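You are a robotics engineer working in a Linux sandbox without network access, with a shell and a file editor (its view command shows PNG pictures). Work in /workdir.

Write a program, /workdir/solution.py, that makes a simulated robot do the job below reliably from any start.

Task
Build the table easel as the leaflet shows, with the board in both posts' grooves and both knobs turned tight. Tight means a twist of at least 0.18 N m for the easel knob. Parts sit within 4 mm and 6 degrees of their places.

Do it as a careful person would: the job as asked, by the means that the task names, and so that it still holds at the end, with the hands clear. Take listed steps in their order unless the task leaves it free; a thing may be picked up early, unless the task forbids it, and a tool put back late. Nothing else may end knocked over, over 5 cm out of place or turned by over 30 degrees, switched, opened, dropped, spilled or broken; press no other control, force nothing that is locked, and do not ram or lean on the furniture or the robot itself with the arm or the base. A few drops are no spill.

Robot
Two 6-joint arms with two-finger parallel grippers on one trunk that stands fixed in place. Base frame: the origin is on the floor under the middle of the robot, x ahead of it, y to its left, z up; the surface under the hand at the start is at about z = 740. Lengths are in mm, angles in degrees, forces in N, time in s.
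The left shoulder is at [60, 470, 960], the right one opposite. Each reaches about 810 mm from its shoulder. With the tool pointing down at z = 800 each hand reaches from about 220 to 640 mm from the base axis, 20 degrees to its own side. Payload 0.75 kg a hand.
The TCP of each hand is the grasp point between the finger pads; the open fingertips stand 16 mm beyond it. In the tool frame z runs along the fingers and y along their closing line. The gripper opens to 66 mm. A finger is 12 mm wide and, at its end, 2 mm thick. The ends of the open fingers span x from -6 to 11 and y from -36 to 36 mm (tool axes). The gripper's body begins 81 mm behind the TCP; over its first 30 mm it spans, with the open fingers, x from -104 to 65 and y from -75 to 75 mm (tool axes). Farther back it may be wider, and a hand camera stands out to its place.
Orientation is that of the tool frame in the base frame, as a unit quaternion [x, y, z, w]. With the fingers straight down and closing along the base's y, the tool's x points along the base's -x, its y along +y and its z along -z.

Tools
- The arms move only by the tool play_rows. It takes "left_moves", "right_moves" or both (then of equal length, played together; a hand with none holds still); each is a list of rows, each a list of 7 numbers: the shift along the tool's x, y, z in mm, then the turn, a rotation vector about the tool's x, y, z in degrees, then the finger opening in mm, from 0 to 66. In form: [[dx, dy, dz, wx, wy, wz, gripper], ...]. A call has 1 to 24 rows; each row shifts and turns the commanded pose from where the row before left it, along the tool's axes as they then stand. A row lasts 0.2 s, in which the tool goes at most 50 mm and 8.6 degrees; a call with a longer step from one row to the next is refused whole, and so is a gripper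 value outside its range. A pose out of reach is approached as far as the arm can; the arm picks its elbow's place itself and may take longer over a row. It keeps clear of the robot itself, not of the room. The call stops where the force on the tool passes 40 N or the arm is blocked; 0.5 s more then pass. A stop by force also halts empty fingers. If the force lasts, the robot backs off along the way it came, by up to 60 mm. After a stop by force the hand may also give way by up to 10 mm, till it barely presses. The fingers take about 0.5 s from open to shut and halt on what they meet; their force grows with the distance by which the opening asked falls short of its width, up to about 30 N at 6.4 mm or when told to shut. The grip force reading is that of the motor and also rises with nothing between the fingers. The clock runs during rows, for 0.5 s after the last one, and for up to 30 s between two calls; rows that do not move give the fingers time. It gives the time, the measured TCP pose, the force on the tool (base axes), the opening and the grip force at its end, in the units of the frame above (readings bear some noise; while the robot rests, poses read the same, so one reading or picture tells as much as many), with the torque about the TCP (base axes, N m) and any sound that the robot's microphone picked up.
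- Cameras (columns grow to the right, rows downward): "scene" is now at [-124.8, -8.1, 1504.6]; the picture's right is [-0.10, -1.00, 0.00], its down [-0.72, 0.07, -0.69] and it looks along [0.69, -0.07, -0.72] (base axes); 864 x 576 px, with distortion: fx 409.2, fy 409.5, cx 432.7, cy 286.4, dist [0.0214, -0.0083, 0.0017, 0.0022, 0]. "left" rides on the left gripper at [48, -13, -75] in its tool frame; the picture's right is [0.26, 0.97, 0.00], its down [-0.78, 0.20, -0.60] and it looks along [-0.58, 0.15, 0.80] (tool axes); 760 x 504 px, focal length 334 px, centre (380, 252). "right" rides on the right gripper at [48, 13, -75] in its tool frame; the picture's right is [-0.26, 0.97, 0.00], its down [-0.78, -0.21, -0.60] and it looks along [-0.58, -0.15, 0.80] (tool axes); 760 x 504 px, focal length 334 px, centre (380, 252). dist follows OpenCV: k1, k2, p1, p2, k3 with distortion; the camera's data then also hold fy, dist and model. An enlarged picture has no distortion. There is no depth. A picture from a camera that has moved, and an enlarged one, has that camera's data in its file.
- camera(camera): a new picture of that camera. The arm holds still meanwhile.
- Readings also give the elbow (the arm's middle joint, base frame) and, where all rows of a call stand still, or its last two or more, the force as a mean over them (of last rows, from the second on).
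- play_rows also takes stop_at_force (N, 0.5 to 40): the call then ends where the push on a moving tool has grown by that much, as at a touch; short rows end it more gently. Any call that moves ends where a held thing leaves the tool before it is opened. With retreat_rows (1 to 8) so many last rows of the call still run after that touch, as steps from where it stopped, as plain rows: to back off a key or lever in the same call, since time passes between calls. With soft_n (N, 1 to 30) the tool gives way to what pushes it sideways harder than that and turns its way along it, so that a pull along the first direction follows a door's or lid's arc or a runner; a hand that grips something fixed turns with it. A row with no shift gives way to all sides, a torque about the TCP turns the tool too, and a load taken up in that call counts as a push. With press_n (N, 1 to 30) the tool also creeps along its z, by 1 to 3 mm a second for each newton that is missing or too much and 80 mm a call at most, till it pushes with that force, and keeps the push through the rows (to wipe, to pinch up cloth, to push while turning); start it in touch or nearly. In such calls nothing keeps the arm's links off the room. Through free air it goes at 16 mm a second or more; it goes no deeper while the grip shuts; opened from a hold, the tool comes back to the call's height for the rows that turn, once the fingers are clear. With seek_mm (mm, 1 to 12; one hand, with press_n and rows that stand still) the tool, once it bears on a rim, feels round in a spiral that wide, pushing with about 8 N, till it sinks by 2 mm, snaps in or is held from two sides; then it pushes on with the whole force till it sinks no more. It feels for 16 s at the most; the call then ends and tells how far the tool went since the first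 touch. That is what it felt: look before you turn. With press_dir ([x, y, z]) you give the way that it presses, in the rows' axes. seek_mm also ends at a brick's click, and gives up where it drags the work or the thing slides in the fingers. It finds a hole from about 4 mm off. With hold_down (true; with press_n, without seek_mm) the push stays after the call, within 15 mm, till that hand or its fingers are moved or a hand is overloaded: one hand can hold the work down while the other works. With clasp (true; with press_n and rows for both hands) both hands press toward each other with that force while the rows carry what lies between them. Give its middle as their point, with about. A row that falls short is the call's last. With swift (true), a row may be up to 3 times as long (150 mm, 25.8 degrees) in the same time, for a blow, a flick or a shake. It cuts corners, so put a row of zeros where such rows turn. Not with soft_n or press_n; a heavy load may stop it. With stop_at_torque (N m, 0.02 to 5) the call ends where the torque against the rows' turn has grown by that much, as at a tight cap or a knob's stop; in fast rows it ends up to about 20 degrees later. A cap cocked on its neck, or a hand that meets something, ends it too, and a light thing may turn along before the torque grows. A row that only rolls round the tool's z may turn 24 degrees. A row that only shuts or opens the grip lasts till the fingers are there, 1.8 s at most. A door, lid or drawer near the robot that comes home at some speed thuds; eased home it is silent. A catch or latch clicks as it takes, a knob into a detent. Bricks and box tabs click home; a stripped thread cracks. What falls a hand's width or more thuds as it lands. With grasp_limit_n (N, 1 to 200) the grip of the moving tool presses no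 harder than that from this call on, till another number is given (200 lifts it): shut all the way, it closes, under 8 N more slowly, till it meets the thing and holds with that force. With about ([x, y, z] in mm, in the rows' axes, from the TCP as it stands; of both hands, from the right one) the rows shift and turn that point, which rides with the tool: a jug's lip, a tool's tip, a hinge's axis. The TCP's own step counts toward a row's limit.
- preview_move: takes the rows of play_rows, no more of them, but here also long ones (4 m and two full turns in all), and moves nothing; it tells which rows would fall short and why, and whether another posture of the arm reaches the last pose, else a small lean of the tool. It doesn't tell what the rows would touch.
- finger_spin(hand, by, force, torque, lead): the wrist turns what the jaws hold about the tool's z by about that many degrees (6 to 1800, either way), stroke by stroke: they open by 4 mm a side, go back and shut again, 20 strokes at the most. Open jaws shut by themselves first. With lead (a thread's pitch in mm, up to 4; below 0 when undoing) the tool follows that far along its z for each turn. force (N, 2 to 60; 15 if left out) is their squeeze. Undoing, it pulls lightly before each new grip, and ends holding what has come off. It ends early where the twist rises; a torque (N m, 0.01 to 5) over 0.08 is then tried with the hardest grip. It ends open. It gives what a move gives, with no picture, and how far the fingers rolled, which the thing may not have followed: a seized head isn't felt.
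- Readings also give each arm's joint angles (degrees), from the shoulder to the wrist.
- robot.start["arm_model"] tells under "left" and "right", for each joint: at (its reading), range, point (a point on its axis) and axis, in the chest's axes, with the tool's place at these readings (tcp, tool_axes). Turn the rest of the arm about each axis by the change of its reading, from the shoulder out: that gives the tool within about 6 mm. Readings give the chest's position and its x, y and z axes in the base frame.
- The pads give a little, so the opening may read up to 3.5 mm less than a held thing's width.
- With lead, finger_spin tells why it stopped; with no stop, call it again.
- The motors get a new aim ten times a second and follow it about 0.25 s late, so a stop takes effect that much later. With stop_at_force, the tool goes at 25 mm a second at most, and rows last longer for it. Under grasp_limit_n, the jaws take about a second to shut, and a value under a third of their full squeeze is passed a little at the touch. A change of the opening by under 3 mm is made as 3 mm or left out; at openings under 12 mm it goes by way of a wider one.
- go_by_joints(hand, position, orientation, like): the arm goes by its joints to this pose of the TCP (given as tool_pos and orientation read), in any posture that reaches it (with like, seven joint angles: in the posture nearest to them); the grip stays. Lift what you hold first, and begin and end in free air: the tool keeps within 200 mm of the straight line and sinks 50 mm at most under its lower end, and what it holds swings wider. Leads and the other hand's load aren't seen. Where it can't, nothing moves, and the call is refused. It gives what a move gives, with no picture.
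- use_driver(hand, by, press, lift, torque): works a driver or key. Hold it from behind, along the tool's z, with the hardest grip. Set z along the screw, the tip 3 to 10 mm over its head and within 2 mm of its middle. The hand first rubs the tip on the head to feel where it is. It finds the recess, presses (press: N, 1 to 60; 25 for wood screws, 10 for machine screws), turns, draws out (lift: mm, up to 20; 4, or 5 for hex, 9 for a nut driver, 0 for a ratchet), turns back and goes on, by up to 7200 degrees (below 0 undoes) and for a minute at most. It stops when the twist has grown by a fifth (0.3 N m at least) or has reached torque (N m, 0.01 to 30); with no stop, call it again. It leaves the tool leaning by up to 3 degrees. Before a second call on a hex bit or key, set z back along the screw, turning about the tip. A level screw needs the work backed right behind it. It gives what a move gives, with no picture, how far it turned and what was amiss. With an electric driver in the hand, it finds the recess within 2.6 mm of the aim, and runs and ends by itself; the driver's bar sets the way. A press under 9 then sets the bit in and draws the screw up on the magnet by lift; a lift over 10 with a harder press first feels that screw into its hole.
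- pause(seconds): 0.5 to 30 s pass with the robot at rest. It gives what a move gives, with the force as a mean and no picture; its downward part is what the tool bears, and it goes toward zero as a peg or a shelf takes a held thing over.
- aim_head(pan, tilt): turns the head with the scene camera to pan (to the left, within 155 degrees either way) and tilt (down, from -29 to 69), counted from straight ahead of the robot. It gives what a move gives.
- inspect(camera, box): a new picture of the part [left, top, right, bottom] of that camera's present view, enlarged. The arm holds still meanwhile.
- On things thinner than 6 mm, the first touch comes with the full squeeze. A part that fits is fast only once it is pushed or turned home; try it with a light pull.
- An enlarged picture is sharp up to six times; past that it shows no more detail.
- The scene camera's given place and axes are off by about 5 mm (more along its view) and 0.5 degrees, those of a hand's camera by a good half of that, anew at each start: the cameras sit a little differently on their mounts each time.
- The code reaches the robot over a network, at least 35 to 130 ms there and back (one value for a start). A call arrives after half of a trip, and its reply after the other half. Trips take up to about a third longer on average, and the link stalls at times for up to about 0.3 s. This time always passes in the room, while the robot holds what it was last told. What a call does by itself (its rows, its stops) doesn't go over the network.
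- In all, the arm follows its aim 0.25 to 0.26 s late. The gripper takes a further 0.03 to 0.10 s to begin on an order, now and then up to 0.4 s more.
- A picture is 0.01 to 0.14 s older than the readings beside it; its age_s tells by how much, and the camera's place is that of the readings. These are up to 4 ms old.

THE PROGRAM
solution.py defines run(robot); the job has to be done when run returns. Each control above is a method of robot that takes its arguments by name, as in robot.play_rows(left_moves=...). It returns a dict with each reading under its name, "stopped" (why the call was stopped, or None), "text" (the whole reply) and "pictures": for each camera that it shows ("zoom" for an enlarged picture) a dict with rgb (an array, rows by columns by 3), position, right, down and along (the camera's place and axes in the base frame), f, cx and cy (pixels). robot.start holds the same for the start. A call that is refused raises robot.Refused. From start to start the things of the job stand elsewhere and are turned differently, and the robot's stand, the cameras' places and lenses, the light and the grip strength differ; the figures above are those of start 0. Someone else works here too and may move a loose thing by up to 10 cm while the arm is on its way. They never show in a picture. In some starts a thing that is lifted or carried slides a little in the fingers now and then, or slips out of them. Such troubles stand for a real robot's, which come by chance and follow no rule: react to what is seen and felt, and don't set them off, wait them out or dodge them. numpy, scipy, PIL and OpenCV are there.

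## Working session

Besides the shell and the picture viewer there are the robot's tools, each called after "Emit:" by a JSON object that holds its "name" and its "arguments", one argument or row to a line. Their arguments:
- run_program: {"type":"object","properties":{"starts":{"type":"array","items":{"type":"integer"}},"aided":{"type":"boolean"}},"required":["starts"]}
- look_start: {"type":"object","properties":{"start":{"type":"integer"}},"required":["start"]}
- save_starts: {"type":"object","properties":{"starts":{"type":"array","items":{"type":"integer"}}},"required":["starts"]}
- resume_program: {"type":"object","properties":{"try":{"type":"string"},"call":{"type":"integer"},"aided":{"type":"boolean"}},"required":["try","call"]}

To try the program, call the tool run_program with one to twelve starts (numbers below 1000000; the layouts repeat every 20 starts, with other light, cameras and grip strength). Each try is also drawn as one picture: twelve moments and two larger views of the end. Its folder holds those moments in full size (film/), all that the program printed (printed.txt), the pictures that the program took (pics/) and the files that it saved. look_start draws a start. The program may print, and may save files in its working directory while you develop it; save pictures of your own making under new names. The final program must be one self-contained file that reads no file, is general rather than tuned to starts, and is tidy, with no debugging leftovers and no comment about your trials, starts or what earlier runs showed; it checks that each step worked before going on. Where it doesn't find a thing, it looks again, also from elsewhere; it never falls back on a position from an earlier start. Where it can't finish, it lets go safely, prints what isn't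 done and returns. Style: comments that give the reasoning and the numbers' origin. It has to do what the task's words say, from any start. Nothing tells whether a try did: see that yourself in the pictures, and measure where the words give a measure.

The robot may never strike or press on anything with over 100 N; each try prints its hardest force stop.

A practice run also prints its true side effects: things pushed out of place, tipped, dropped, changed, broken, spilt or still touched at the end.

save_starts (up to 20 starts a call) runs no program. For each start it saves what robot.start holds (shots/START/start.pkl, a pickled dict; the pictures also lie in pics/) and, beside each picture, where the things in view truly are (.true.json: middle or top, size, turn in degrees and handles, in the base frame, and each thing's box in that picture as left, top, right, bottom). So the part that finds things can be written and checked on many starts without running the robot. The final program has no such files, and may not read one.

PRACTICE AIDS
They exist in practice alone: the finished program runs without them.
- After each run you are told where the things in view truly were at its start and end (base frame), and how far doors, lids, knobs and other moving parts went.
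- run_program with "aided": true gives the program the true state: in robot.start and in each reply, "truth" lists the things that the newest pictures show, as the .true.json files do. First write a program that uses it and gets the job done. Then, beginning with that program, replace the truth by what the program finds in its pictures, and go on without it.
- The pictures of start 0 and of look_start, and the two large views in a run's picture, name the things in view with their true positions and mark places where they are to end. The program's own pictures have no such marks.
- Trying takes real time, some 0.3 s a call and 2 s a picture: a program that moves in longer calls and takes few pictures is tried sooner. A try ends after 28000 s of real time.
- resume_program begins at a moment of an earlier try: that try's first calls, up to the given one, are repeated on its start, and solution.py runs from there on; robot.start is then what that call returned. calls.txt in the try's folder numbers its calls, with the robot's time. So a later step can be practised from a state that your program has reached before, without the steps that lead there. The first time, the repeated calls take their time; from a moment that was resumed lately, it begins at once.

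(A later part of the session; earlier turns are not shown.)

```bash
cd /workdir && cat src/30_vision.py src/40_kinematics.py
```

```text
# ---------------------------------------------------------------------------
# Vision: the shapes' edges are fitted to the edges in one or more pictures.
# ---------------------------------------------------------------------------

def likeness(colour, rgb):
    """How much pixels look like a material, 0 to 1. Ratios of the channels are used, since they
    outlast shade and exposure; the bounds lie midway between the kit's colours."""
    log = np.log(rgb + 8.0)
    r, b, level = log[..., 0] - log[..., 1], log[..., 2] - log[..., 1], rgb.max(-1)
    if colour == "wood":
        return ramp(r - b, 0.16, 0.3) * ramp(r, 0.0, 0.07) * ramp(r, 0.6, 0.45) * ramp(b, -0.95, -0.75) * ramp(b, -0.05, -0.12)
    if colour == "blue":
        return ramp(b, 0.22, 0.36) * ramp(r, 0.15, 0.05) * ramp(b + r, -0.02, 0.08)
    if colour == "green":
        return ramp(r, -0.1, -0.2) * ramp(b, -0.03, -0.12)
    if colour == "yellow":
        return ramp(b, -0.6, -0.8) * ramp(r, 0.7, 0.5) * ramp(r + 0.42 * b, 0.0, -0.1)
    if colour == "red":
        return ramp(r, 0.25, 0.4) * ramp(r + 1.2 * b, 0.05, 0.2)
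    if colour == "white":
        return ramp(np.abs(r - b), 0.2, 0.1) * ramp(np.abs(r + b), 0.3, 0.2) * ramp(level, 50, 75)
    if colour == "tray":
        return ramp(b - r, 0.08, 0.15) * ramp(b, 0.36, 0.25) * ramp(b, -0.06, 0.0) * ramp(level, 45, 70)
    if colour == "black":
        return ramp(level, 85, 60) * ramp(np.abs(r - b), 0.45, 0.3) * ramp(np.abs(r + b), 0.45, 0.3)
    return np.ones(r.shape)


def white_balance(rgb):
    """Gains that make the commonest pale colour, which is the table's, grey."""
    pixels = np.asarray(rgb, float)[::3, ::3].reshape(-1, 3)
    log = np.log(pixels[(pixels.max(1) > 90) & (pixels.max(1) < 245)] + 1)
    tints, tint = log - log.mean(1, keepdims=True), np.zeros(3)
    for width in (0.15, 0.1, 0.06, 0.04, 0.04, 0.04):
        near = np.exp(-0.5 * ((tints - tint) ** 2).sum(1) / width ** 2)
        tint = near @ tints / (near.sum() + 1e-9)
    return np.exp(-tint)


class View:
    """A picture, and the body that carries the camera at `offset`."""

    def __init__(self, picture, carrier, offset=np.eye(4), balance=(1, 1, 1)):
        self.carrier, self.offset = carrier, offset
        self.rgb = cv2.GaussianBlur(np.asarray(picture["rgb"], np.float32), (0, 0), 0.7) * np.float32(balance)
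        self.size = np.array(self.rgb.shape[1::-1])
        self.focal = np.array([picture["f"], picture.get("fy", picture["f"])], float)
        self.centre = np.array([picture["cx"], picture["cy"]], float) - 0.5    # pixels count from their corners
        self.dist = np.r_[np.ravel(picture.get("dist", [])), np.zeros(5)][:5]

    @property
    def pose(self):
        return self.carrier.pose @ self.offset

    def project(self, points):
        """Pixels and depths of points in the room."""
        q = apply(inverse(self.pose), points)
        depth = q[..., 2]
        x, y = (np.clip(q[..., k] / np.maximum(depth, 1.0), -1.8, 1.8) for k in (0, 1))
        k1, k2, p1, p2, k3 = self.dist
        rr = x * x + y * y
        radial = 1 + rr * (k1 + rr * (k2 + rr * k3))
        bent = np.stack([x * radial + 2 * p1 * x * y + p2 * (rr + 2 * x * x),
                         y * radial + p1 * (rr + 2 * y * y) + 2 * p2 * x * y], -1)
        return bent * self.focal + self.centre, depth

    def shows(self, points, margin=3):
        pixels, depth = self.project(points)
        return (depth > 15) & np.all((pixels > margin) & (pixels < self.size - 1 - margin), -1)

    def may_show(self, body):
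        pixels, depth = self.project(apply(body.pose, body.shape.middle))
        reach = 1.5 * self.focal[0] * (body.shape.radius + 15) / max(depth, 1)
        return depth > -body.shape.radius and (depth < body.shape.radius or np.all((pixels > -reach) & (pixels < self.size + reach)))

    def on_plane(self, pixels, height):
        """Where the rays through these pixels meet a level plane."""
        flat = cv2.undistortPoints(((np.reshape(pixels, (-1, 1, 2)) - self.centre) / self.focal), np.eye(3), self.dist)
        rays = np.c_[flat[:, 0], np.ones(len(flat))] @ self.pose[:3, :3].T
        eye = self.pose[:3, 3]
        return eye + rays * ((height - eye[2]) / np.minimum(rays[:, 2], -1e-3))[:, None]

    def sample(self, pixels):
        flat = np.asarray(pixels, np.float32).reshape(len(pixels), -1, 2)
        return cv2.remap(self.rgb, flat, None, cv2.INTER_LINEAR, borderMode=cv2.BORDER_REPLICATE).reshape(*pixels.shape[:-1], 3)


def stated_pose(picture):
    axes = np.array([picture["right"], picture["down"], picture["along"]], float).T
    return pose(Rotation.from_matrix(axes).as_matrix(), picture["position"])


def hidden(points, eye, bodies):
    """Which points of the room are covered by one of the bodies."""
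    covered = np.zeros(len(points), bool)
    rays = unit(points - eye)
    for body in bodies:
        back = inverse(body.pose)
        local_eye, local_points, local_rays = apply(back, eye), apply(back, points), rays @ back[:3, :3].T
        for solid in body.shape.solids:
            to_middle = solid.middle - local_eye
            near = ~covered & (to_middle @ to_middle - (local_rays @ to_middle) ** 2 < solid.radius ** 2)
            if near.any() and solid.distance(local_eye) > 0:
                covered[near] = solid.hides(local_points[near], local_eye)
    return covered


class Trace:
    """The edges of one body that one view should show, and the edges found near them."""
    KEPT = 4      # rival edges kept for each point

    def __init__(self, view, body, others):
        self.view, self.body = view, body
        s, where = body.shape, body.pose
        eye = view.pose[:3, 3]
        sight = unit(apply(inverse(where), eye) - s.points)
        facing1, facing2 = (sight * s.normal1).sum(1), (sight * s.normal2).sum(1)
        contour = (facing1 > 0) != (facing2 > 0)
        crease = (facing1 > 0.15) & (facing2 > 0.15) & s.sharp
        # A face seen almost edge-on merges with the contour beside it, so it gives no crease.
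        use = np.flatnonzero((contour | crease) & (np.abs((sight * s.tangents).sum(1)) < 0.95))
        across = unit(np.cross(sight[use], s.tangents[use]))
        across *= np.where((across * (s.normal1 + s.normal2)[use]).sum(1) < 0, -1, 1)[:, None]
        # Of a chamfer's two edges the contour is the outer one; a crease is taken midway between them.
        first = ((s.inward1 - s.inward2)[use] * across).sum(1) > 0
        share = np.where(contour[use], first, 0.5)[:, None]
        points = s.points[use] + s.chamfers[use, None] * (share * s.inward1[use] + (1 - share) * s.inward2[use])
        seen = view.shows(apply(where, points), 5)
        seen[seen] = ~hidden(apply(where, (s.points[use] + 0.3 * across)[seen]), eye, others)
        use, self.points, across = use[seen], points[seen], across[seen]
        self.contour, self.rim, self.colours = contour[use], s.rims[use], s.colours[use]
        self.pixels, depth = view.project(apply(where, self.points))
        self.scale = view.focal[0] / depth
        along = view.project(apply(where, self.points + 0.5 * s.tangents[use]))[0] - self.pixels
        outward = view.project(apply(where, self.points + 0.5 * across))[0] - self.pixels
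        self.along = unit(along)
        self.normal = self.along[:, ::-1] * (1, -1)
        self.normal *= np.where((self.normal * outward).sum(1) < 0, -1, 1)[:, None]
        self.lengths = s.lengths[use] * np.minimum(1, 2 * np.linalg.norm(along, axis=1) / self.scale)

    def __len__(self):
        return len(self.points)

    def search(self, reach):
        """Keeps the strongest edges within `reach` pixels; those with the body's colour on the inside count most."""
        steps = np.arange(-int(reach) - 4, int(reach) + 5)
        line = self.pixels[:, None] + self.normal[:, None] * steps[:, None]
        strip = sum(self.view.sample(line + self.along[:, None] * k) for k in (-2, 0, 2)) / 3
        slope = np.linalg.norm(strip[:, 2:] - strip[:, :-2], axis=-1)
        inner, outer = strip[:, 1:-7], strip[:, 7:-1]
        inside, outside = np.zeros(inner.shape[:2]), np.zeros(inner.shape[:2])
        for colour in set(self.colours):
            rows = self.colours == colour
            inside[rows], outside[rows] = likeness(colour, inner[rows]), likeness(colour, outer[rows])
        before, here, after = slope[:, 2:-4], slope[:, 3:-3], slope[:, 4:-2]
        contrast = np.linalg.norm(outer - inner, axis=-1) / (np.linalg.norm(outer + inner, axis=-1) / 2 + 40)
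        own_beyond = (self.rim | ~self.contour)[:, None]
        strength = inside * np.where(own_beyond, 0.7 * outside, 1 - 0.55 * outside)
        if self.body.shape.colour != "black":
            strength *= 1 - 0.6 * likeness("black", outer) * ~own_beyond    # may be a finger's edge instead
            strength = np.maximum(strength, 0.16)       # glare and deep shade take the colour away
        strength *= ramp(contrast, 0.035, 0.2)
        strength *= (here >= before) & (here > after) & (here > 2.5) * (here > 0.15 * np.linalg.norm(outer - inner, axis=-1))
        best = np.argsort(-strength, axis=1)[:, :self.KEPT]
        fine = np.clip((before - after) / (2 * np.minimum(before - 2 * here + after, -1e-3)), -0.5, 0.5)
        self.offsets = np.take_along_axis(steps[4:-4] + fine, best, 1)
        self.strengths = np.take_along_axis(strength, best, 1)

    def misses(self):
        """Pixels from each predicted edge to its rivals, at the bodies' present poses."""
        now = self.view.project(apply(self.body.pose, self.points))[0]
        return self.offsets - ((now - self.pixels) * self.normal).sum(1)[:, None]

    def hits(self):
        return ((np.abs(self.misses()) < 2.2 * self.noise()[:, None]) & (self.strengths > 0.1)).any(1)

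    def jacobian(self, free):
        """Pixels that each edge point moves outward for each mm or degree that a free body moves."""
        points = apply(self.body.pose, self.points)
        camera = self.view.pose
        q = apply(inverse(camera), points)
        pull = np.c_[self.normal, -(self.normal * q[:, :2]).sum(1) / q[:, 2]] * (self.view.focal[0] / q[:, 2:])
        pull = pull @ camera[:3, :3].T
        result = np.zeros((len(points), len(free), 6))
        for k, body in enumerate(free):
            sign = (body in self.body.lineage()) - (body in self.view.carrier.lineage())
            if sign:
                axes = body.parent.pose[:3, :3] if body.parent else np.eye(3)
                lever = points - apply(body.pose, body.pivot)
                result[:, k] = sign * np.c_[pull @ axes, np.radians(np.cross(lever, pull) @ axes)]
        return result.reshape(len(points), -1)

    def noise(self):
        """Pixels by which a true edge may miss: 0.5 px of the picture and 0.2 mm of the shape."""
        return np.hypot(0.5, 0.2 * self.scale)


class Fit:
    """Moves the free bodies, within their doubt, till the subjects' edges lie on those in the views.

    Each edge point is drawn to all its rivals by their strength and nearness; the nearness that
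    counts shrinks from the whole doubt to the picture's noise, so wrong edges drop out."""
    CORRELATED = 10.0     # mm of an edge whose errors go together and count as one measurement

    def __init__(self, views, subjects, free, others=()):
        self.free, self.starts = free, [body.local for body in free]
        others = list(dict.fromkeys([*subjects, *others]))
        self.prior = self.covariance = block_diag(*[body.doubt for body in free])
        pairs = [(v, b) for v in views for b in subjects if v.may_show(b)]
        spread, last = 1.0, False
        while not last:
            self.traces = [t for t in (Trace(v, b, others) for v, b in pairs) if len(t) > 3]
            jacobians = [t.jacobian(free) for t in self.traces]
            loose = [spread * np.sqrt((j @ self.prior * j).sum(1)) for j in jacobians]
            widths = [np.hypot(each, 1.3 * t.noise()) for t, each in zip(self.traces, loose)]
            for t, width in zip(self.traces, widths):
                t.search(np.clip(2.5 * width.max(), 4, 90))
            for shrink in (1, 0.8, 0.65, 0.5):
                self.step(jacobians, [width * shrink for width in widths])
            last = all(np.median(each / t.noise()) < 1.2 for t, each in zip(self.traces, loose))
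            spread *= 0.55

    def step(self, jacobians, widths):
        normal = np.linalg.inv(self.prior)
        pull = -normal @ np.concatenate([self.moved(body) for body in self.free])
        for t, jacobian, width in zip(self.traces, jacobians, widths):
            width = np.maximum(width, 1.3 * t.noise())
            misses = t.misses()
            belief = t.strengths * np.exp(-0.5 * (misses / width[:, None]) ** 2)
            total = belief.sum(1)
            weight = total / (total + 0.15) * t.lengths / self.CORRELATED / np.maximum(t.noise(), 0.4 * width) ** 2
            normal += jacobian.T @ (jacobian * weight[:, None])
            pull += jacobian.T @ (weight * (belief * misses).sum(1) / (total + 1e-9))
        self.covariance = np.linalg.inv(normal)
        for body, step in zip(self.free, (self.covariance @ pull).reshape(-1, 6)):
            body.local = twist(step, apply(body.local, body.pivot)) @ body.local

    def moved(self, body):
        return difference(body.local, self.starts[self.free.index(body)], body.pivot)

    def undo(self):
        for body, start in zip(self.free, self.starts):
            body.local = start

    def lengths(self, bodies):
        """Millimetres of the bodies' edges that the pictures bear out, and that they should."""
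        traces = [t for t in self.traces if t.body in bodies]
        return sum(t.lengths[t.hits()].sum() for t in traces), sum(t.lengths.sum() for t in traces)

    def score(self, body):
        """Edges found less edges missed, to choose between poses."""
        found, expected = self.lengths([body])
        return found - 1.5 * (expected - found)

    def firmness(self, body):
        """The share of the body's edges that is borne out, in the direction where it is least: a post that
        has slid along itself still fits with its long edges, but not with its ends. A few mm of edge say little,
        and so does a missing crease, which shows only where the light falls differently on its two faces."""
        found, expected = 5 * np.eye(3), 5 * np.eye(3)
        for t in (t for t in self.traces if t.body is body):
            across = t.normal @ t.view.pose[:3, :2].T
            expected += across.T @ (across * (t.lengths * np.maximum(t.contour, 0.3 + 0.7 * t.hits()))[:, None])
            found += across.T @ (across * (t.lengths * t.hits())[:, None])
        return np.linalg.eigvals(np.linalg.solve(expected, found)).real.min()

    def doubt(self, body):
        """The covariance that is left in a free body's pose."""
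        k = 6 * self.free.index(body)
        return self.covariance[k:k + 6, k:k + 6]


def silhouette(shape, where, eye, height):
    """A shape's convex outline as seen from `eye`, cast on a level plane."""
    rays = apply(where, shape.bulk) - eye
    cast = eye[:2] + rays[:, :2] * ((height - eye[2]) / rays[:, 2:])
    return cv2.convexHull(cast.astype(np.float32))[:, 0]


def sightings(view, shape, rest, floor, period, area, known=()):
    """Places (score, x, y, turn) where a shape, resting in the pose `rest`, fills a patch of its colour.

    The picture is laid flat at the height of the shape's middle, 2 mm to a cell, and the silhouette is
    slid over each patch in all turns. Its inside should be of that colour and a band round it not."""
    cell = 2.0
    corners = apply(rest, shape.corners)
    height = floor + corners[:, 2].max() / 2
    low = np.array(area[0], float)
    xs, ys = np.meshgrid(*[np.arange(a, b, cell) for a, b in zip(*area)])
    grid = np.stack([xs, ys, np.full_like(xs, height)], -1)
    mask = np.float32(likeness(shape.colour, view.sample(view.project(grid)[0])) * view.shows(grid, 1))
    eye = view.pose[:3, 3]
    for body in known:
        if body.shape.colour == shape.colour:
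            cv2.fillConvexPoly(mask, np.int32((silhouette(body.shape, body.pose, eye, height) - low) / cell + 0.5), 0.0)
    reach = int(shape.radius * 1.3 / cell) + 8
    count, _, boxes, _ = cv2.connectedComponentsWithStats(np.uint8(mask > 0.6))
    padded = np.pad(mask, reach)
    found = []
    for left, top, width, depth, size in boxes[1:count]:
        middle = low + cell * np.array([left + width / 2, top + depth / 2])
        patch = padded[top:top + depth + 2 * reach, left:left + width + 2 * reach]
        for angle in np.arange(0, period, min(period, max(4, 400 / shape.radius))):
            outline = silhouette(shape, shift(*middle, floor) @ turn(Z, angle) @ rest, eye, height) - middle
            inside = cv2.fillConvexPoly(np.zeros((2 * reach + 1,) * 2, np.float32), np.int32(outline / cell + reach + 0.5), 1.0)
            if size < 0.3 * inside.sum():
                break
            band = cv2.dilate(inside, np.ones((9, 9))) - inside
            scores = cv2.matchTemplate(patch, inside / inside.sum() - 0.7 * band / band.sum(), cv2.TM_CCORR)
            _, score, _, (column, row) = cv2.minMaxLoc(scores)
            found.append((score, *(low + cell * np.array([left + column, top + row])), angle))
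    best = []
    for sighting in sorted(found, reverse=True):
        if sighting[0] > 0.4 and all(np.hypot(*np.subtract(sighting, other)[1:3]) > 20 for other in best):
            best.append(sighting)
    return best

# ---------------------------------------------------------------------------
# The arms' kinematics. Link lengths and ranges are those of robot.start["arm_model"].
# Joints: waist, shoulder, elbow, forearm roll, wrist pitch, wrist roll. The left arm's
# readings mirror the right one's; here both are counted as the right arm's.
# ---------------------------------------------------------------------------

SIDE = dict(left=1, right=-1)
UPPER_ARM = np.array([59.55, 0, 300])
FOREARM, WRIST_TO_TCP = 300.0, 199.8
JOINT_LOW = np.array([-175, -104, 2, -175, -105, -175])
JOINT_HIGH = np.array([175, 70, 178, 175, 126, 175])
JOINT_AXES = np.array([Z, Y, Y, X, Y, X])
FLANGE = frame(X, -Z, (WRIST_TO_TCP, 0, 0))


def shoulder(side):
    return np.array([60.0, 470.0 * side, 960.0])


def links(side, q):
    """The frames just after each joint, and the tool's."""
    steps = (shift(*shoulder(side)), np.eye(4), shift(*UPPER_ARM) @ turn(Y, -90), np.eye(4), shift(FOREARM), np.eye(4))
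    frames, t = [], np.eye(4)
    for step, axis, angle in zip(steps, JOINT_AXES, q):
        t = t @ step @ turn(axis, angle)
        frames.append(t)
    return frames + [t @ FLANGE]


def forward(side, q):
    return links(side, q)[-1]


def jacobian(side, q):
    """The tool's shift and turn, in the room's axes, for a degree of each joint."""
    frames = np.array(links(side, q))
    axes = np.einsum("jab,jb->ja", frames[:6, :3, :3], JOINT_AXES)
    return np.c_[np.radians(np.cross(axes, frames[6, :3, 3] - frames[:6, :3, 3])), axes].T


def postures(side, tool, margin=0.0):
    """The joint angles, elbow up, that give this pose and keep `margin` degrees from the stops."""
    wrist = apply(tool, [0, 0, -WRIST_TO_TCP]) - shoulder(side)
    out, span, upper = np.hypot(*wrist[:2]), np.linalg.norm(wrist), np.linalg.norm(UPPER_ARM)
    if not 60 < span < upper + FOREARM - 1e-3:
        return []
    rise = np.degrees(np.arctan2(wrist[2], out) + np.arccos((upper ** 2 + span ** 2 - FOREARM ** 2) / (2 * upper * span)))
    bend = np.degrees(np.arccos((span ** 2 - upper ** 2 - FOREARM ** 2) / (2 * upper * FOREARM)))
    crank = np.degrees(np.arctan2(UPPER_ARM[0], UPPER_ARM[2]))
    arm = [heading(wrist), 90 - rise - crank, bend + crank]
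    r = (turn(Z, arm[0]) @ turn(Y, arm[1] + arm[2] - 90))[:3, :3].T @ tool[:3, :3] @ FLANGE[:3, :3].T
    found = []
    for s in (1, -1):
        q = np.r_[arm, np.degrees([np.arctan2(s * r[1, 0], -s * r[2, 0]), s * np.arccos(np.clip(r[0, 0], -1, 1)),
                                   np.arctan2(s * r[0, 1], s * r[0, 2])])]
        if np.all((q > JOINT_LOW + margin) & (q < JOINT_HIGH - margin)):
            found.append(q)
    return found


def nearest_posture(side, tool, near, margin=0.0):
    return min(postures(side, tool, margin), key=lambda q: np.abs(q - near).sum(), default=None)
```

```bash
cd /workdir && cat src/50_arm.py
```

```text
# ---------------------------------------------------------------------------
# An arm: where it truly is, and how to bring it somewhere in spite of sag and friction.
# ---------------------------------------------------------------------------

class Trouble(Exception):
    """A step went wrong; the hands can be freed and the step tried anew."""


class Arm:
    """`q` holds the joint readings, `tool` is the body at the tool's true pose.

    The two differ by `errors`: six joint offsets, the shift and turn of the shoulder, a shift of the TCP,
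    and a leftover that holds only near the present posture. Each look improves them (a Kalman filter)."""
    # The readings are said to be some mm and 2 to 6 degrees off; nearly all of that sits in the wrist.
    SPREAD = np.r_[0.8, 0.8, 0.8, 3, 3, 3, 6, 6, 4, 0.4, 0.4, 0.5, 1, 1, 1, 0.7, 0.7, 0.7, 0.18, 0.18, 0.18]
    # Link masses (kg) at their centres, for arms of this build: (joint before the link, mass, centre).
    MASSES = ((1, 0.8, (30, 0, 200)), (2, 0.32, (110, 0, 0)), (3, 0.4, (270, 0, 0)), (4, 0.12, (30, 0, 0)),
              (5, 0.65, (110, 0, 15)))
    SOFTNESS = np.array([0.7, 0.14, 0.15, 0.7, 0.45, 0])     # degrees that a joint gives for each N m
    FRICTION = np.array([0.26, 0.72, 0.48, 0.16, 0.1, 0.3])  # degrees by which a moving joint trails its aim
    SCATTER = np.array([0.04, 0.05, 0.05, 0.2, 0.15, 0.25])  # degrees by which it misses even so
    LEARNING = np.array([0.4, 0.4, 0.35, 0.12, 0.12, 0.12])  # the wrist's misses are mostly chance

    def __init__(self, robot, hand):
        self.robot, self.hand, self.side = robot, hand, SIDE[hand]
        self.mirror = np.array([-self.side, 1, 1, -self.side, 1, -self.side])
        self.errors, self.covariance = np.zeros(len(self.SPREAD)), np.diag(self.SPREAD ** 2)
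        self.trails = np.array([-self.FRICTION, self.FRICTION])      # going down and going up
        self.tool = Body("tool", palm_shape(self.side))
        self.camera = Body("camera", parent=self.tool)
        self.fingers = [Body("finger", finger_shape(s), parent=self.tool) for s in (-1, 1)]
        self.limbs = [Body("upper arm", UPPER_ARM_SHAPE), Body("forearm", FOREARM_SHAPE)]
        self.bodies = [self.tool, *self.fingers, *self.limbs]
        self.q = self.aim = self.held = self.grasp = self.origin = None
        self.read(robot.start)
        self.grip = self.opening

    # -- where it is

    def read(self, reply):
        self.opening = reply[self.hand + "_grip_width"]
        for finger, s in zip(self.fingers, (-1, 1)):
            finger.local = shift(0, s * self.opening / 2, 0)
        # Joints and pose are both rounded; together they give the joints more finely.
        joints = np.array(reply[self.hand + "_joint angles"])[[0, 1, 3, 4, 5, 6]] * self.mirror
        reading = pose(Rotation.from_quat(reply[self.hand + "_orientation"]).as_matrix(), reply[self.hand + "_tool_pos"])
        system = np.r_[jacobian(self.side, joints), 0.7 * np.eye(6)]
        miss = np.r_[difference(reading, forward(self.side, joints)), np.zeros(6)]
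        q = joints + np.linalg.lstsq(system, miss, rcond=None)[0]
        if self.q is not None:
            kept = np.ones(len(self.SPREAD))
            kept[-6:] = np.exp(-np.abs(q - self.q).max() / 40)       # the leftover fades over some 40 degrees
            self.errors = self.errors * kept
            self.covariance = self.covariance * np.outer(kept, kept) + np.diag((1 - kept ** 2) * self.SPREAD ** 2)
        self.q = q
        self.update_bodies()

    def update_bodies(self):
        self.tool.local = self.model(self.q)
        for limb, where in zip(self.limbs, self.limb_poses(self.q)):
            limb.local = where

    def model(self, q, errors=None):
        e = self.errors if errors is None else errors
        tool = twist(e[6:12], shoulder(self.side)) @ forward(self.side, q + e[:6]) @ shift(*e[12:15])
        return twist(e[15:], tool[:3, 3]) @ tool

    def limb_poses(self, q):
        frames = links(self.side, q + self.errors[:6])
        return frames[1], frames[3]

    def postures(self, tool, margin=0.0):
        """The joint readings at which the tool truly has this pose."""
        e = self.errors
        plain = inverse(twist(e[6:12], shoulder(self.side))) @ twist(-e[15:], tool[:3, 3]) @ tool @ shift(*-e[12:15])
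        found = [q - e[:6] for q in postures(self.side, plain)]
        return [q for q in found if np.all((q > JOINT_LOW + margin) & (q < JOINT_HIGH - margin))]

    def posture(self, tool, near, margin=0.0):
        """The same, in the posture that `near` has, or None."""
        q = min(self.postures(tool, margin), key=lambda q: np.abs(q - near).sum(), default=None)
        return q if q is not None and np.abs(q - near).max() < 70 else None

    def before_look(self):
        self.covariance[-6:, -6:] += 0.06 * np.diag(self.SPREAD[-6:] ** 2)
        self.gradient = np.array([difference(self.model(self.q, self.errors + step), self.tool.local) / 0.01
                                  for step in 0.01 * np.eye(len(self.errors))]).T
        self.tool.doubt = self.gradient @ self.covariance @ self.gradient.T

    def learn(self, fit):
        gain = self.covariance @ self.gradient.T @ np.linalg.inv(self.tool.doubt)
        self.errors = self.errors + gain @ fit.moved(self.tool)
        self.covariance = self.covariance - gain @ (self.tool.doubt - fit.doubt(self.tool)) @ gain.T
        self.errors[15:] += difference(self.tool.local, self.model(self.q))      # what the linear step missed
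        self.update_bodies()

    # -- how it moves

    def sag(self, q):
        frames = links(self.side, q)
        torque = np.zeros(6)
        for j, (f, axis) in enumerate(zip(frames, JOINT_AXES)):
            for k, mass, centre in self.MASSES:
                if k >= j:
                    torque[j] += np.cross(apply(frames[k], centre) - f[:3, 3], -9.81e-3 * mass * Z) @ f[:3, :3] @ axis
        return self.SOFTNESS * torque

    def aim_for(self, q, going=0.0):
        """The aim that brings the joints to q as they go this way, or that keeps them there."""
        share = np.clip(going / 0.06, -0.5, 0.5) + 0.5
        return q - self.sag(q) + share * self.trails[1] + (1 - share) * self.trails[0]

    def speeds(self, q, point):
        """The shift of a point of the tool for a degree of each joint."""
        speeds = jacobian(self.side, q + self.errors[:6])
        return speeds[:3] + np.cross(np.radians(speeds[3:].T), self.model(q)[:3, :3] @ point).T

    def lead(self, q, force, point=PINCH):
        """How far the aims must lie beyond q for a point of the tool to push with this force."""
        return self.SOFTNESS * np.degrees(force @ self.speeds(q, point)) / 1000

    def aims_along(self, path):
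        """Each joint's aim leads it by its friction."""
        going = np.diff(path, axis=0)
        return [self.aim_for(q, way) for q, way in zip(path, [going[0], *going])]

    def jump(self, q, halvings=3):
        """Goes by the joints. The robot refuses wide swings, so those are made in halves."""
        aim = self.aim_for(q, q - self.q)
        tool = forward(self.side, aim)
        try:
            reply = self.robot.go_by_joints(hand=self.hand, position=tool[:3, 3].tolist(),
                                            orientation=Rotation.from_matrix(tool[:3, :3]).as_quat().tolist(),
                                            like=np.insert(q * self.mirror, 2, 0).tolist())
        except self.robot.Refused as refusal:
            if not halvings:
                raise Trouble(f"the {self.hand} arm can't go there: {refusal}")
            self.jump((self.q + q) / 2, halvings - 1)
            return self.jump(q, halvings - 1)
        self.aim = aim
        self.take(reply)

    def take(self, reply):
        self.read(reply)
        if reply["stopped"]:
            self.aim = None
            raise Trouble(f"the {self.hand} arm was stopped: {reply['stopped']}")

    def rows(self, aims):
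        """Rows are steps from the commanded pose, which is unknown after a stop till a jump sets it anew."""
        if self.aim is None:
            self.jump(self.q)
        tools = [forward(self.side, aim) for aim in (self.aim, *aims)]
        self.aim = aims[-1]
        steps = [inverse(a) @ b for a, b in zip(tools, tools[1:])]
        return [[*step[:3, 3].tolist(), *rotvec(step).tolist(), float(self.grip)] for step in steps]

    def play(self, aims):
        rows = self.rows(aims)
        for start in range(0, len(rows), 24):
            try:
                self.take(self.robot.play_rows(**{self.hand + "_moves": rows[start:start + 24]}))
            except self.robot.Refused as refusal:
                self.aim = None
                raise Trouble(f"the {self.hand} arm can't move so: {refusal}")

    def trace(self, tools, near, margin=1.0):
        """The postures, one following from the other, for a run of poses; None if one is out of reach."""
        path = [near]
        for tool in tools:
            path.append(self.posture(tool, path[-1], margin))
            if path[-1] is None:
                return None
        return path[1:]

    def move(self, *tools, point=(0, 0, 0), pace=6.0, free=True):
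        """Takes the tool's `point` in straight lines through its places in `tools`, by `pace` mm a row.
        At the end the aims fall back, so that the joints rest unstrained and don't creep."""
        steps = [self.tool.pose]
        for tool in tools:
            distance, angle = gap(tool, steps[-1], point)
            count = int(max(distance / pace, 3 * angle / pace)) + 1
            steps += [blend(steps[-1], tool, k / count, point) for k in range(1, count + 1)]
        path = self.trace(steps, self.q)
        if path is None:
            raise Trouble(f"the {self.hand} arm doesn't reach along its way")
        aims = self.aims_along(path)
        self.play(aims[len(path) == 2:] + [aims[-1]] * 2 + [self.aim_for(path[-1])] * 2)
        if free:
            self.learn_friction(path[-1], path[-1] - path[-2])

    def learn_friction(self, wanted, going):
        """Only a move in free air tells how large the friction is."""
        miss = np.clip(wanted - self.q, -0.5, 0.5) * self.LEARNING * (np.abs(going) > 0.03)
        self.trails += miss * np.where([going < 0, going > 0], 1.0, 0.3)
        half = np.clip((self.trails[1] - self.trails[0]) / 2, 0.5 * self.FRICTION, 1.8 * self.FRICTION)
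        self.trails = self.trails.mean(0) + np.array([-half, half])

    def nudge(self, tool, points, free=True):
        """A move of a few mm that brings the tool's `points` to their places in `tool`. Each joint that moves
        adds its own scatter, so only those are used that do more good than harm; the others keep their aims."""
        here, speeds = self.tool.pose, jacobian(self.side, self.q + self.errors[:6])
        weights = np.array([1, 1, 0.5]) / np.sqrt(len(points))      # height matters less; a degree counts as 0.7 mm
        system = np.vstack([(speeds[:3].T + np.cross(np.radians(speeds[3:].T), here[:3, :3] @ p)).T * weights[:, None]
                            for p in points] + [0.7 * speeds[3:]])
        miss = np.r_[((apply(tool, points) - apply(here, points)) * weights).ravel(), 0.7 * difference(tool, here)[3:]]
        choices = []
        for used in np.array(list(itertools.product((0, 1), repeat=6)))[1:]:
            step = np.linalg.lstsq(system * used, miss, rcond=None)[0] * used
            choices.append((np.sum((system @ step - miss) ** 2) + np.sum((system * used * self.SCATTER) ** 2), step))
        step = min(choices, key=lambda choice: choice[0])[1]
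        path = np.linspace(self.q, self.q + step, int(np.linalg.norm(miss) / 1.5) + 2)
        aims = self.aims_along(path)[len(path) == 2:]
        aims += [aims[-1]] * 2 + [self.aim_for(path[-1])] * 2
        self.play([aim if self.aim is None else np.where(step == 0, self.aim, aim) for aim in aims])
        note("      nudge", step, "miss", self.q - path[-1])
        if free:
            self.learn_friction(path[-1], step)

    def settle(self, tool, points, tolerance, tries):
        for _ in range(tries):
            miss = (apply(tool, points) - apply(self.tool.pose, points)) * (1, 1, 0.5)
            if np.linalg.norm(miss, axis=1).max() < tolerance and gap(tool, self.tool.pose)[1] < 1.2:
                return
            self.nudge(tool, points)

    def press(self, point, forces, shake):
        """Pushes straight down at a point of the tool, row by row with these forces. Aiming lower instead would
        push sideways too, as the joints differ in softness. Waist and wrist shake the point by `shake` mm."""
        speeds = self.speeds(self.q, point)
        going = np.zeros(6)
        going[1:3] = np.linalg.lstsq(speeds[:, 1:3], -Z, rcond=None)[0]
        swing = (self.FRICTION + np.minimum(shake / np.linalg.norm(speeds, axis=0), shake)) * (1, 0, 0, 1, 1, 1) * (shake > 0)
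        periods = np.array([7, 1, 1, 9, 11, 5])
        aims = [self.aim_for(self.q, going) + self.lead(self.q, -force * Z, point) + swing * np.sin(2 * np.pi * k / periods)
                for k, force in enumerate(forces)]
        self.play(aims + [self.aim_for(self.q, going) + self.lead(self.q, -forces[-1] * Z, point)] * 2)

    def relax(self):
        """Takes the strain out of the joints where they stand."""
        rest = self.aim_for(self.q)
        self.play(np.linspace(rest if self.aim is None else self.aim, rest, 5)[1:])

    def set_grip(self, opening, force=200):
        self.grip = opening
        still = [0, 0, 0, 0, 0, 0, float(opening)]
        self.take(self.robot.play_rows(**{self.hand + "_moves": [still] * 3}, grasp_limit_n=force))
```

```bash
cd /workdir && cat src/60_eyes.py
```

```text
# ---------------------------------------------------------------------------
# What is known of the room, and how it is found and kept up to date.
# ---------------------------------------------------------------------------

KIT = dict(tray=2, base=1, board=1, roll=1, rail=1, post=2, fork=2, cup=2, knob=2)
WORK_AREA = ((180, -700), (720, 700))      # what the hands can reach of the table
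FIRM = 0.4      # of a thing that is where it should be, about twice this share of edges is found; of others half


def turns(axis, count, first=np.eye(4)):
    return [turn(axis, 360 * k / count) @ first for k in range(count)]


# The ways each thing can rest, that of the kit as delivered first. Those that share a silhouette
# form a group, listed with the turn after which that silhouette repeats.
RESTS = dict(
    tray=[(180, [np.eye(4)])],
    base=[(180, turns(Z, 2))],
    board=[(180, [turn(X, -90)])],
    roll=[(180, [turn(Y, 90)])],
    rail=[(180, [np.eye(4)]), (180, [turn(X, 90)])],
    post=[(180, [r for roll in turns(Z, 4) for r in turns(Z, 2, turn(Y, -90) @ roll)]), (90, turns(Z, 4))],
    fork=[(180, turns(Z, 2, turn(X, -90))), (180, turns(Z, 2, turn(Y, 90))), (180, [np.eye(4), turn(X, 180)])],
    cup=[(1, [np.eye(4), turn(X, 180)]), (180, turns(Z, 2, turn(Y, 90)))],
    knob=[(1, [turn(Z, a) @ up for up in (np.eye(4), turn(X, 180)) for a in (0, 20, 40)]), (180, turns(Z, 2, turn(Y, 90)))])


def resting(shape, rotation):
    """The pose with this rotation that has the shape's middle over the origin and its lowest point on z = 0."""
    centred = rotation @ shift(*-shape.middle)
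    return shift(0, 0, -apply(centred, shape.corners)[:, 2].min()) @ centred


def middle(body):
    return apply(body.pose, body.shape.middle)


def corners(body):
    return apply(body.pose, body.shape.corners)


def covers(body, point, margin=0.0):
    """Whether a point lies over a flat, oblong body."""
    local = apply(inverse(body.pose), [*point[:2], TABLE])
    return bool(np.all(np.abs(local[:2]) < body.shape.corners[:, :2].max(0) + margin))


class Room:
    def __init__(self, robot):
        self.robot = robot
        self.arms = [Arm(robot, hand) for hand in SIDE]
        self.head = Body("head")
        self.things, self.lost = [], []

    def all(self, kind):
        return [thing for thing in self.things if thing.name == kind]

    def holder(self, thing):
        return next((arm for arm in self.arms if arm.held is thing), None)

    def bodies(self):
        return self.things + [body for arm in self.arms for body in arm.bodies]

    # -- pictures

    def fit_camera(self, arm):
        """The hand's camera sits some mm off its stated place; the fingers in its picture tell by how much."""
        picture = self.robot.camera(camera=arm.hand)["pictures"][arm.hand]
        arm.balance = white_balance(picture["rgb"])
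        arm.camera.local = inverse(forward(arm.side, arm.q)) @ stated_pose(picture)
        arm.camera.allow(2.5, 0.3)
        Fit([View(picture, arm.camera)], arm.fingers, [arm.camera])

    def hand_view(self, arm):
        return View(self.robot.camera(camera=arm.hand)["pictures"][arm.hand], arm.camera, balance=arm.balance)

    def face_table(self):
        self.robot.aim_head(pan=0, tilt=52)         # from 750 mm above the table and 550 mm short of its middle
        picture = self.robot.camera(camera="scene")["pictures"]["scene"]
        self.whole = View(picture, self.head, stated_pose(picture))
        left, top, right, bottom = self.box(cuboid(*zip(*WORK_AREA), [TABLE]), 0)
        self.balance = white_balance(picture["rgb"][top:bottom, left:right])

    def box(self, points, margin):
        """The part of the scene camera's picture round these points, in its shape and enlarged six times at most."""
        pixels, depth = self.whole.project(points)
        size = self.whole.size
        spare = margin * self.whole.focal[0] / depth.mean()
        extent = size * np.clip(((np.ptp(pixels, axis=0) + 2 * spare) / size).max(), 1 / 6, 1)
        corner = np.clip((pixels.min(0) + pixels.max(0) - extent) / 2, 0, size - extent)
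        return [int(v) for v in (*corner, *(corner + extent))]

    def scene_view(self, points, margin=30):
        picture = self.robot.inspect(camera="scene", box=self.box(points, margin))["pictures"]["zoom"]
        return View(picture, self.head, stated_pose(picture), self.balance)

    def wide_view(self):
        return self.scene_view(cuboid(*zip(*WORK_AREA), [TABLE]), 0)

    # -- following what is known

    def fit(self, views, arms=()):
        """Fits all parts, and the hands that took pictures, to these views."""
        fingers = [finger for arm in arms for finger in arm.fingers]
        return Fit(views, self.parts() + fingers, self.parts() + [arm.tool for arm in arms], self.bodies())

    def look(self, arms, spots=(), wanted=()):
        """Takes a picture from each of these hands and an enlarged one round each group of points, and learns
        from them where things are and how the arms are off. The `wanted` things have to show where expected."""
        views = [self.hand_view(arm) for arm in arms] + [self.scene_view(points) for points in spots]
        for arm in arms:
            arm.before_look()
        fit = self.fit(views, arms)
        astray = [thing for thing in wanted if fit.firmness(thing) < FIRM]
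        if astray:
            trace_fit(fit, "astray")
            fit.undo()
            for thing in astray:
                self.refind(thing, views)
            fit = self.fit(views, arms)
        trace_fit(fit)
        for thing in astray:
            if fit.firmness(thing) < FIRM:
                fit.undo()
                raise Trouble(f"the {thing.name} isn't where it was expected")
        for arm in arms:
            arm.learn(fit)
        for thing in self.things:
            if fit.lengths([thing])[0] > 40:
                thing.doubt = thing.play

    def refind(self, thing, views):
        """Tries poses round the expected one: a held part slides and swings between the pads, a loose one
        shifts on its floor, and one that was let go over its place drops into it."""
        expected, holder = thing.local, self.holder(thing)
        if holder:
            down = -holder.tool.pose[2, :3] * (1, 0, 1)
            guesses = [shift(*down * slide) @ turn(Y, swing, PINCH) @ expected
                       for slide in (-5, 0, 6, 12) for swing in (0, -7, 7, -15, 15, -25, 25)]
            doubt = variances((3, 0.5, 3), (1.5, 4, 1.5))
        else:
            guesses = [shift(x, y) @ expected for x, y in itertools.product((0, -9, 9), repeat=2)] + thing.guesses
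            doubt = variances((4, 4, 2), (2, 2, 4))
        results = []
        for guess in guesses:
            thing.local, thing.doubt = guess, doubt
            fit = Fit(views, [thing], [thing], self.bodies())
            results.append((fit.score(thing), thing.local, fit.firmness(thing) * (fit.lengths([thing])[0] > 20)))
        _, best, firmness = max(results, key=lambda result: result[0])
        note("   refind", thing.name, round(firmness, 2), difference(best, expected, thing.pivot))
        thing.local = best if firmness >= FIRM else expected
        thing.loosen(1, 1)
        return firmness >= FIRM

    def stands(self, thing, views):
        """Whether these views show a thing just where it is thought to be."""
        fit = Fit(views, [thing], [thing], self.bodies())
        if fit.firmness(thing) < FIRM:
            fit.undo()
        return fit.firmness(thing) >= FIRM

    def review(self):
        """With the arms out of the way: what isn't where it was thought to be is looked for anew.
        The base comes first, since the parts in it go with it."""
        wide = self.wide_view()
        trays = self.all("tray")
        Fit([wide], trays, trays, self.bodies())
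        fit = self.fit([wide])
        trace_fit(fit)
        doubtful = [part for part in self.parts() if not self.holder(part) and (part.guesses or fit.firmness(part) < 1.3 * FIRM)]
        fit.undo()      # the wide picture is too coarse to improve on the closer ones
        for part in sorted(doubtful, key=lambda part: part.name != "base"):
            views = [self.scene_view(corners(part))]
            if not self.stands(part, views) and not self.refind(part, views):
                note("   lost", part.name, middle(part))
                self.things.remove(part)
                self.lost.append(part)
                if part.name == "base":
                    self.search("base", wide, self.scene_view)
            part.guesses = []
        self.complete(wide, self.scene_view)

    def missing(self):
        return [kind for kind, count in KIT.items() for _ in range(count - len(self.all(kind)))]

    def complete(self, wide, close_up):
        return [self.search(kind, wide, close_up) for kind in self.missing()]

    # -- finding things

    def floor(self, kind, point):
        """The height that a thing rests at there. The board's ribs are 12 mm high, the roll's cradle 2 mm."""
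        if kind not in ("tray", "base"):
            if any(covers(base, point) for base in self.all("base")):
                return BASE_TOP
            if any(covers(tray, point) for tray in self.all("tray")):
                return TRAY_FLOOR + dict(board=12, roll=2).get(kind, 0)
        return TABLE

    def area(self):
        """The trays stand a little in from the table's near edge; its wooden front lies nearer than they."""
        if len(self.all("tray")) < 2:
            return WORK_AREA
        return (self.near_edge() - 12, WORK_AREA[0][1]), WORK_AREA[1]

    def near_edge(self):
        return min(corners(tray)[:, 0].min() for tray in self.all("tray"))

    def parts(self):
        return [thing for thing in self.things if thing.name != "tray"]

    def lay(self, thing):
        """A loose thing may shift and turn in the plane."""
        thing.attach(None)
        thing.allow((0.7, 0.7, 0.25), (0.1, 0.1, 0.5 if thing.name != "knob" else 3), thing.shape.middle)

    def search(self, kind, wide, close_up):
        """Looks for one more thing of this kind in the view `wide`; `close_up` gives a view of some points."""
        shape, eye = SHAPES[kind], wide.pose[:3, 3]
        for period, rotations in RESTS[kind]:
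            rest = resting(shape, rotations[0])
            usual = TABLE if kind in ("tray", "base") else TRAY_FLOOR + 12 * (kind == "board")
            lift = apply(rest, shape.middle)[2]
            results = []
            for _, x, y, angle in sightings(wide, shape, rest, usual, period, self.area(), self.things)[:6]:
                ray = np.array([x, y, usual + lift]) - eye
                spot = eye + ray * (BASE_TOP + lift - eye[2]) / ray[2]
                floor = self.floor(kind, spot if self.floor(kind, spot) == BASE_TOP else (x, y))
                spot = eye + ray * (floor + lift - eye[2]) / ray[2]
                place = shift(*spot[:2], floor) @ turn(Z, angle)
                view = close_up(apply(place @ rest, shape.corners))
                results.append(max((self.test(kind, place @ resting(shape, r), view) for r in rotations), key=lambda r: r[0]))
                note("   cand", kind, np.round([_, x, y, angle], 2), np.round(results[-1][:2], 2))
                if results[-1][1] > 0.7:
                    break
            score, support, thing, view = max(results, key=lambda r: r[1], default=(0, 0, None, None))
            if support > (0.35 if kind == 'tray' else 0.5):
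                self.add(thing)
                return view
        return None

    def add(self, found):
        """A thing that was lost keeps its body, so that whatever is attached to it follows."""
        thing = next((thing for thing in self.lost if thing.name == found.name), found)
        if thing is not found:
            self.lost.remove(thing)
            note("   found", thing.name, middle(found), found.pose[2, :3])
        thing.pose = found.pose
        self.lay(thing)
        self.things.append(thing)

    def test(self, kind, where, view):
        """How well a thing fits near this pose: its score, and the share of its edges that is found."""
        thing = Body(kind, SHAPES[kind], where)
        thing.allow((6, 6, 0), (0, 0, 12 if kind == "knob" else 5), thing.shape.middle)
        fit = Fit([view], [thing], [thing], self.bodies())
        found, expected = fit.lengths([thing])
        return fit.score(thing), found / max(expected, thing.shape.radius * 3), thing, view

    def take_stock(self):
        """Finds the kit. Things of known size on a level table also show how the head's camera is off."""
        wide = self.wide_view()
        views = [view for view in self.complete(wide, self.scene_view) if view]
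        self.head.allow((5, 5, 7), 0.5, wide.pose[:3, 3])
        for things, free in ((self.parts(), [self.head]), (self.all("tray"), [])):
            for thing in things:
                thing.doubt = variances((8, 8, 0), (0, 0, 3))
            fit = Fit(views, things, things + free, self.bodies())
            trace_fit(fit)
        for thing in self.things:
            thing.doubt = thing.play
```

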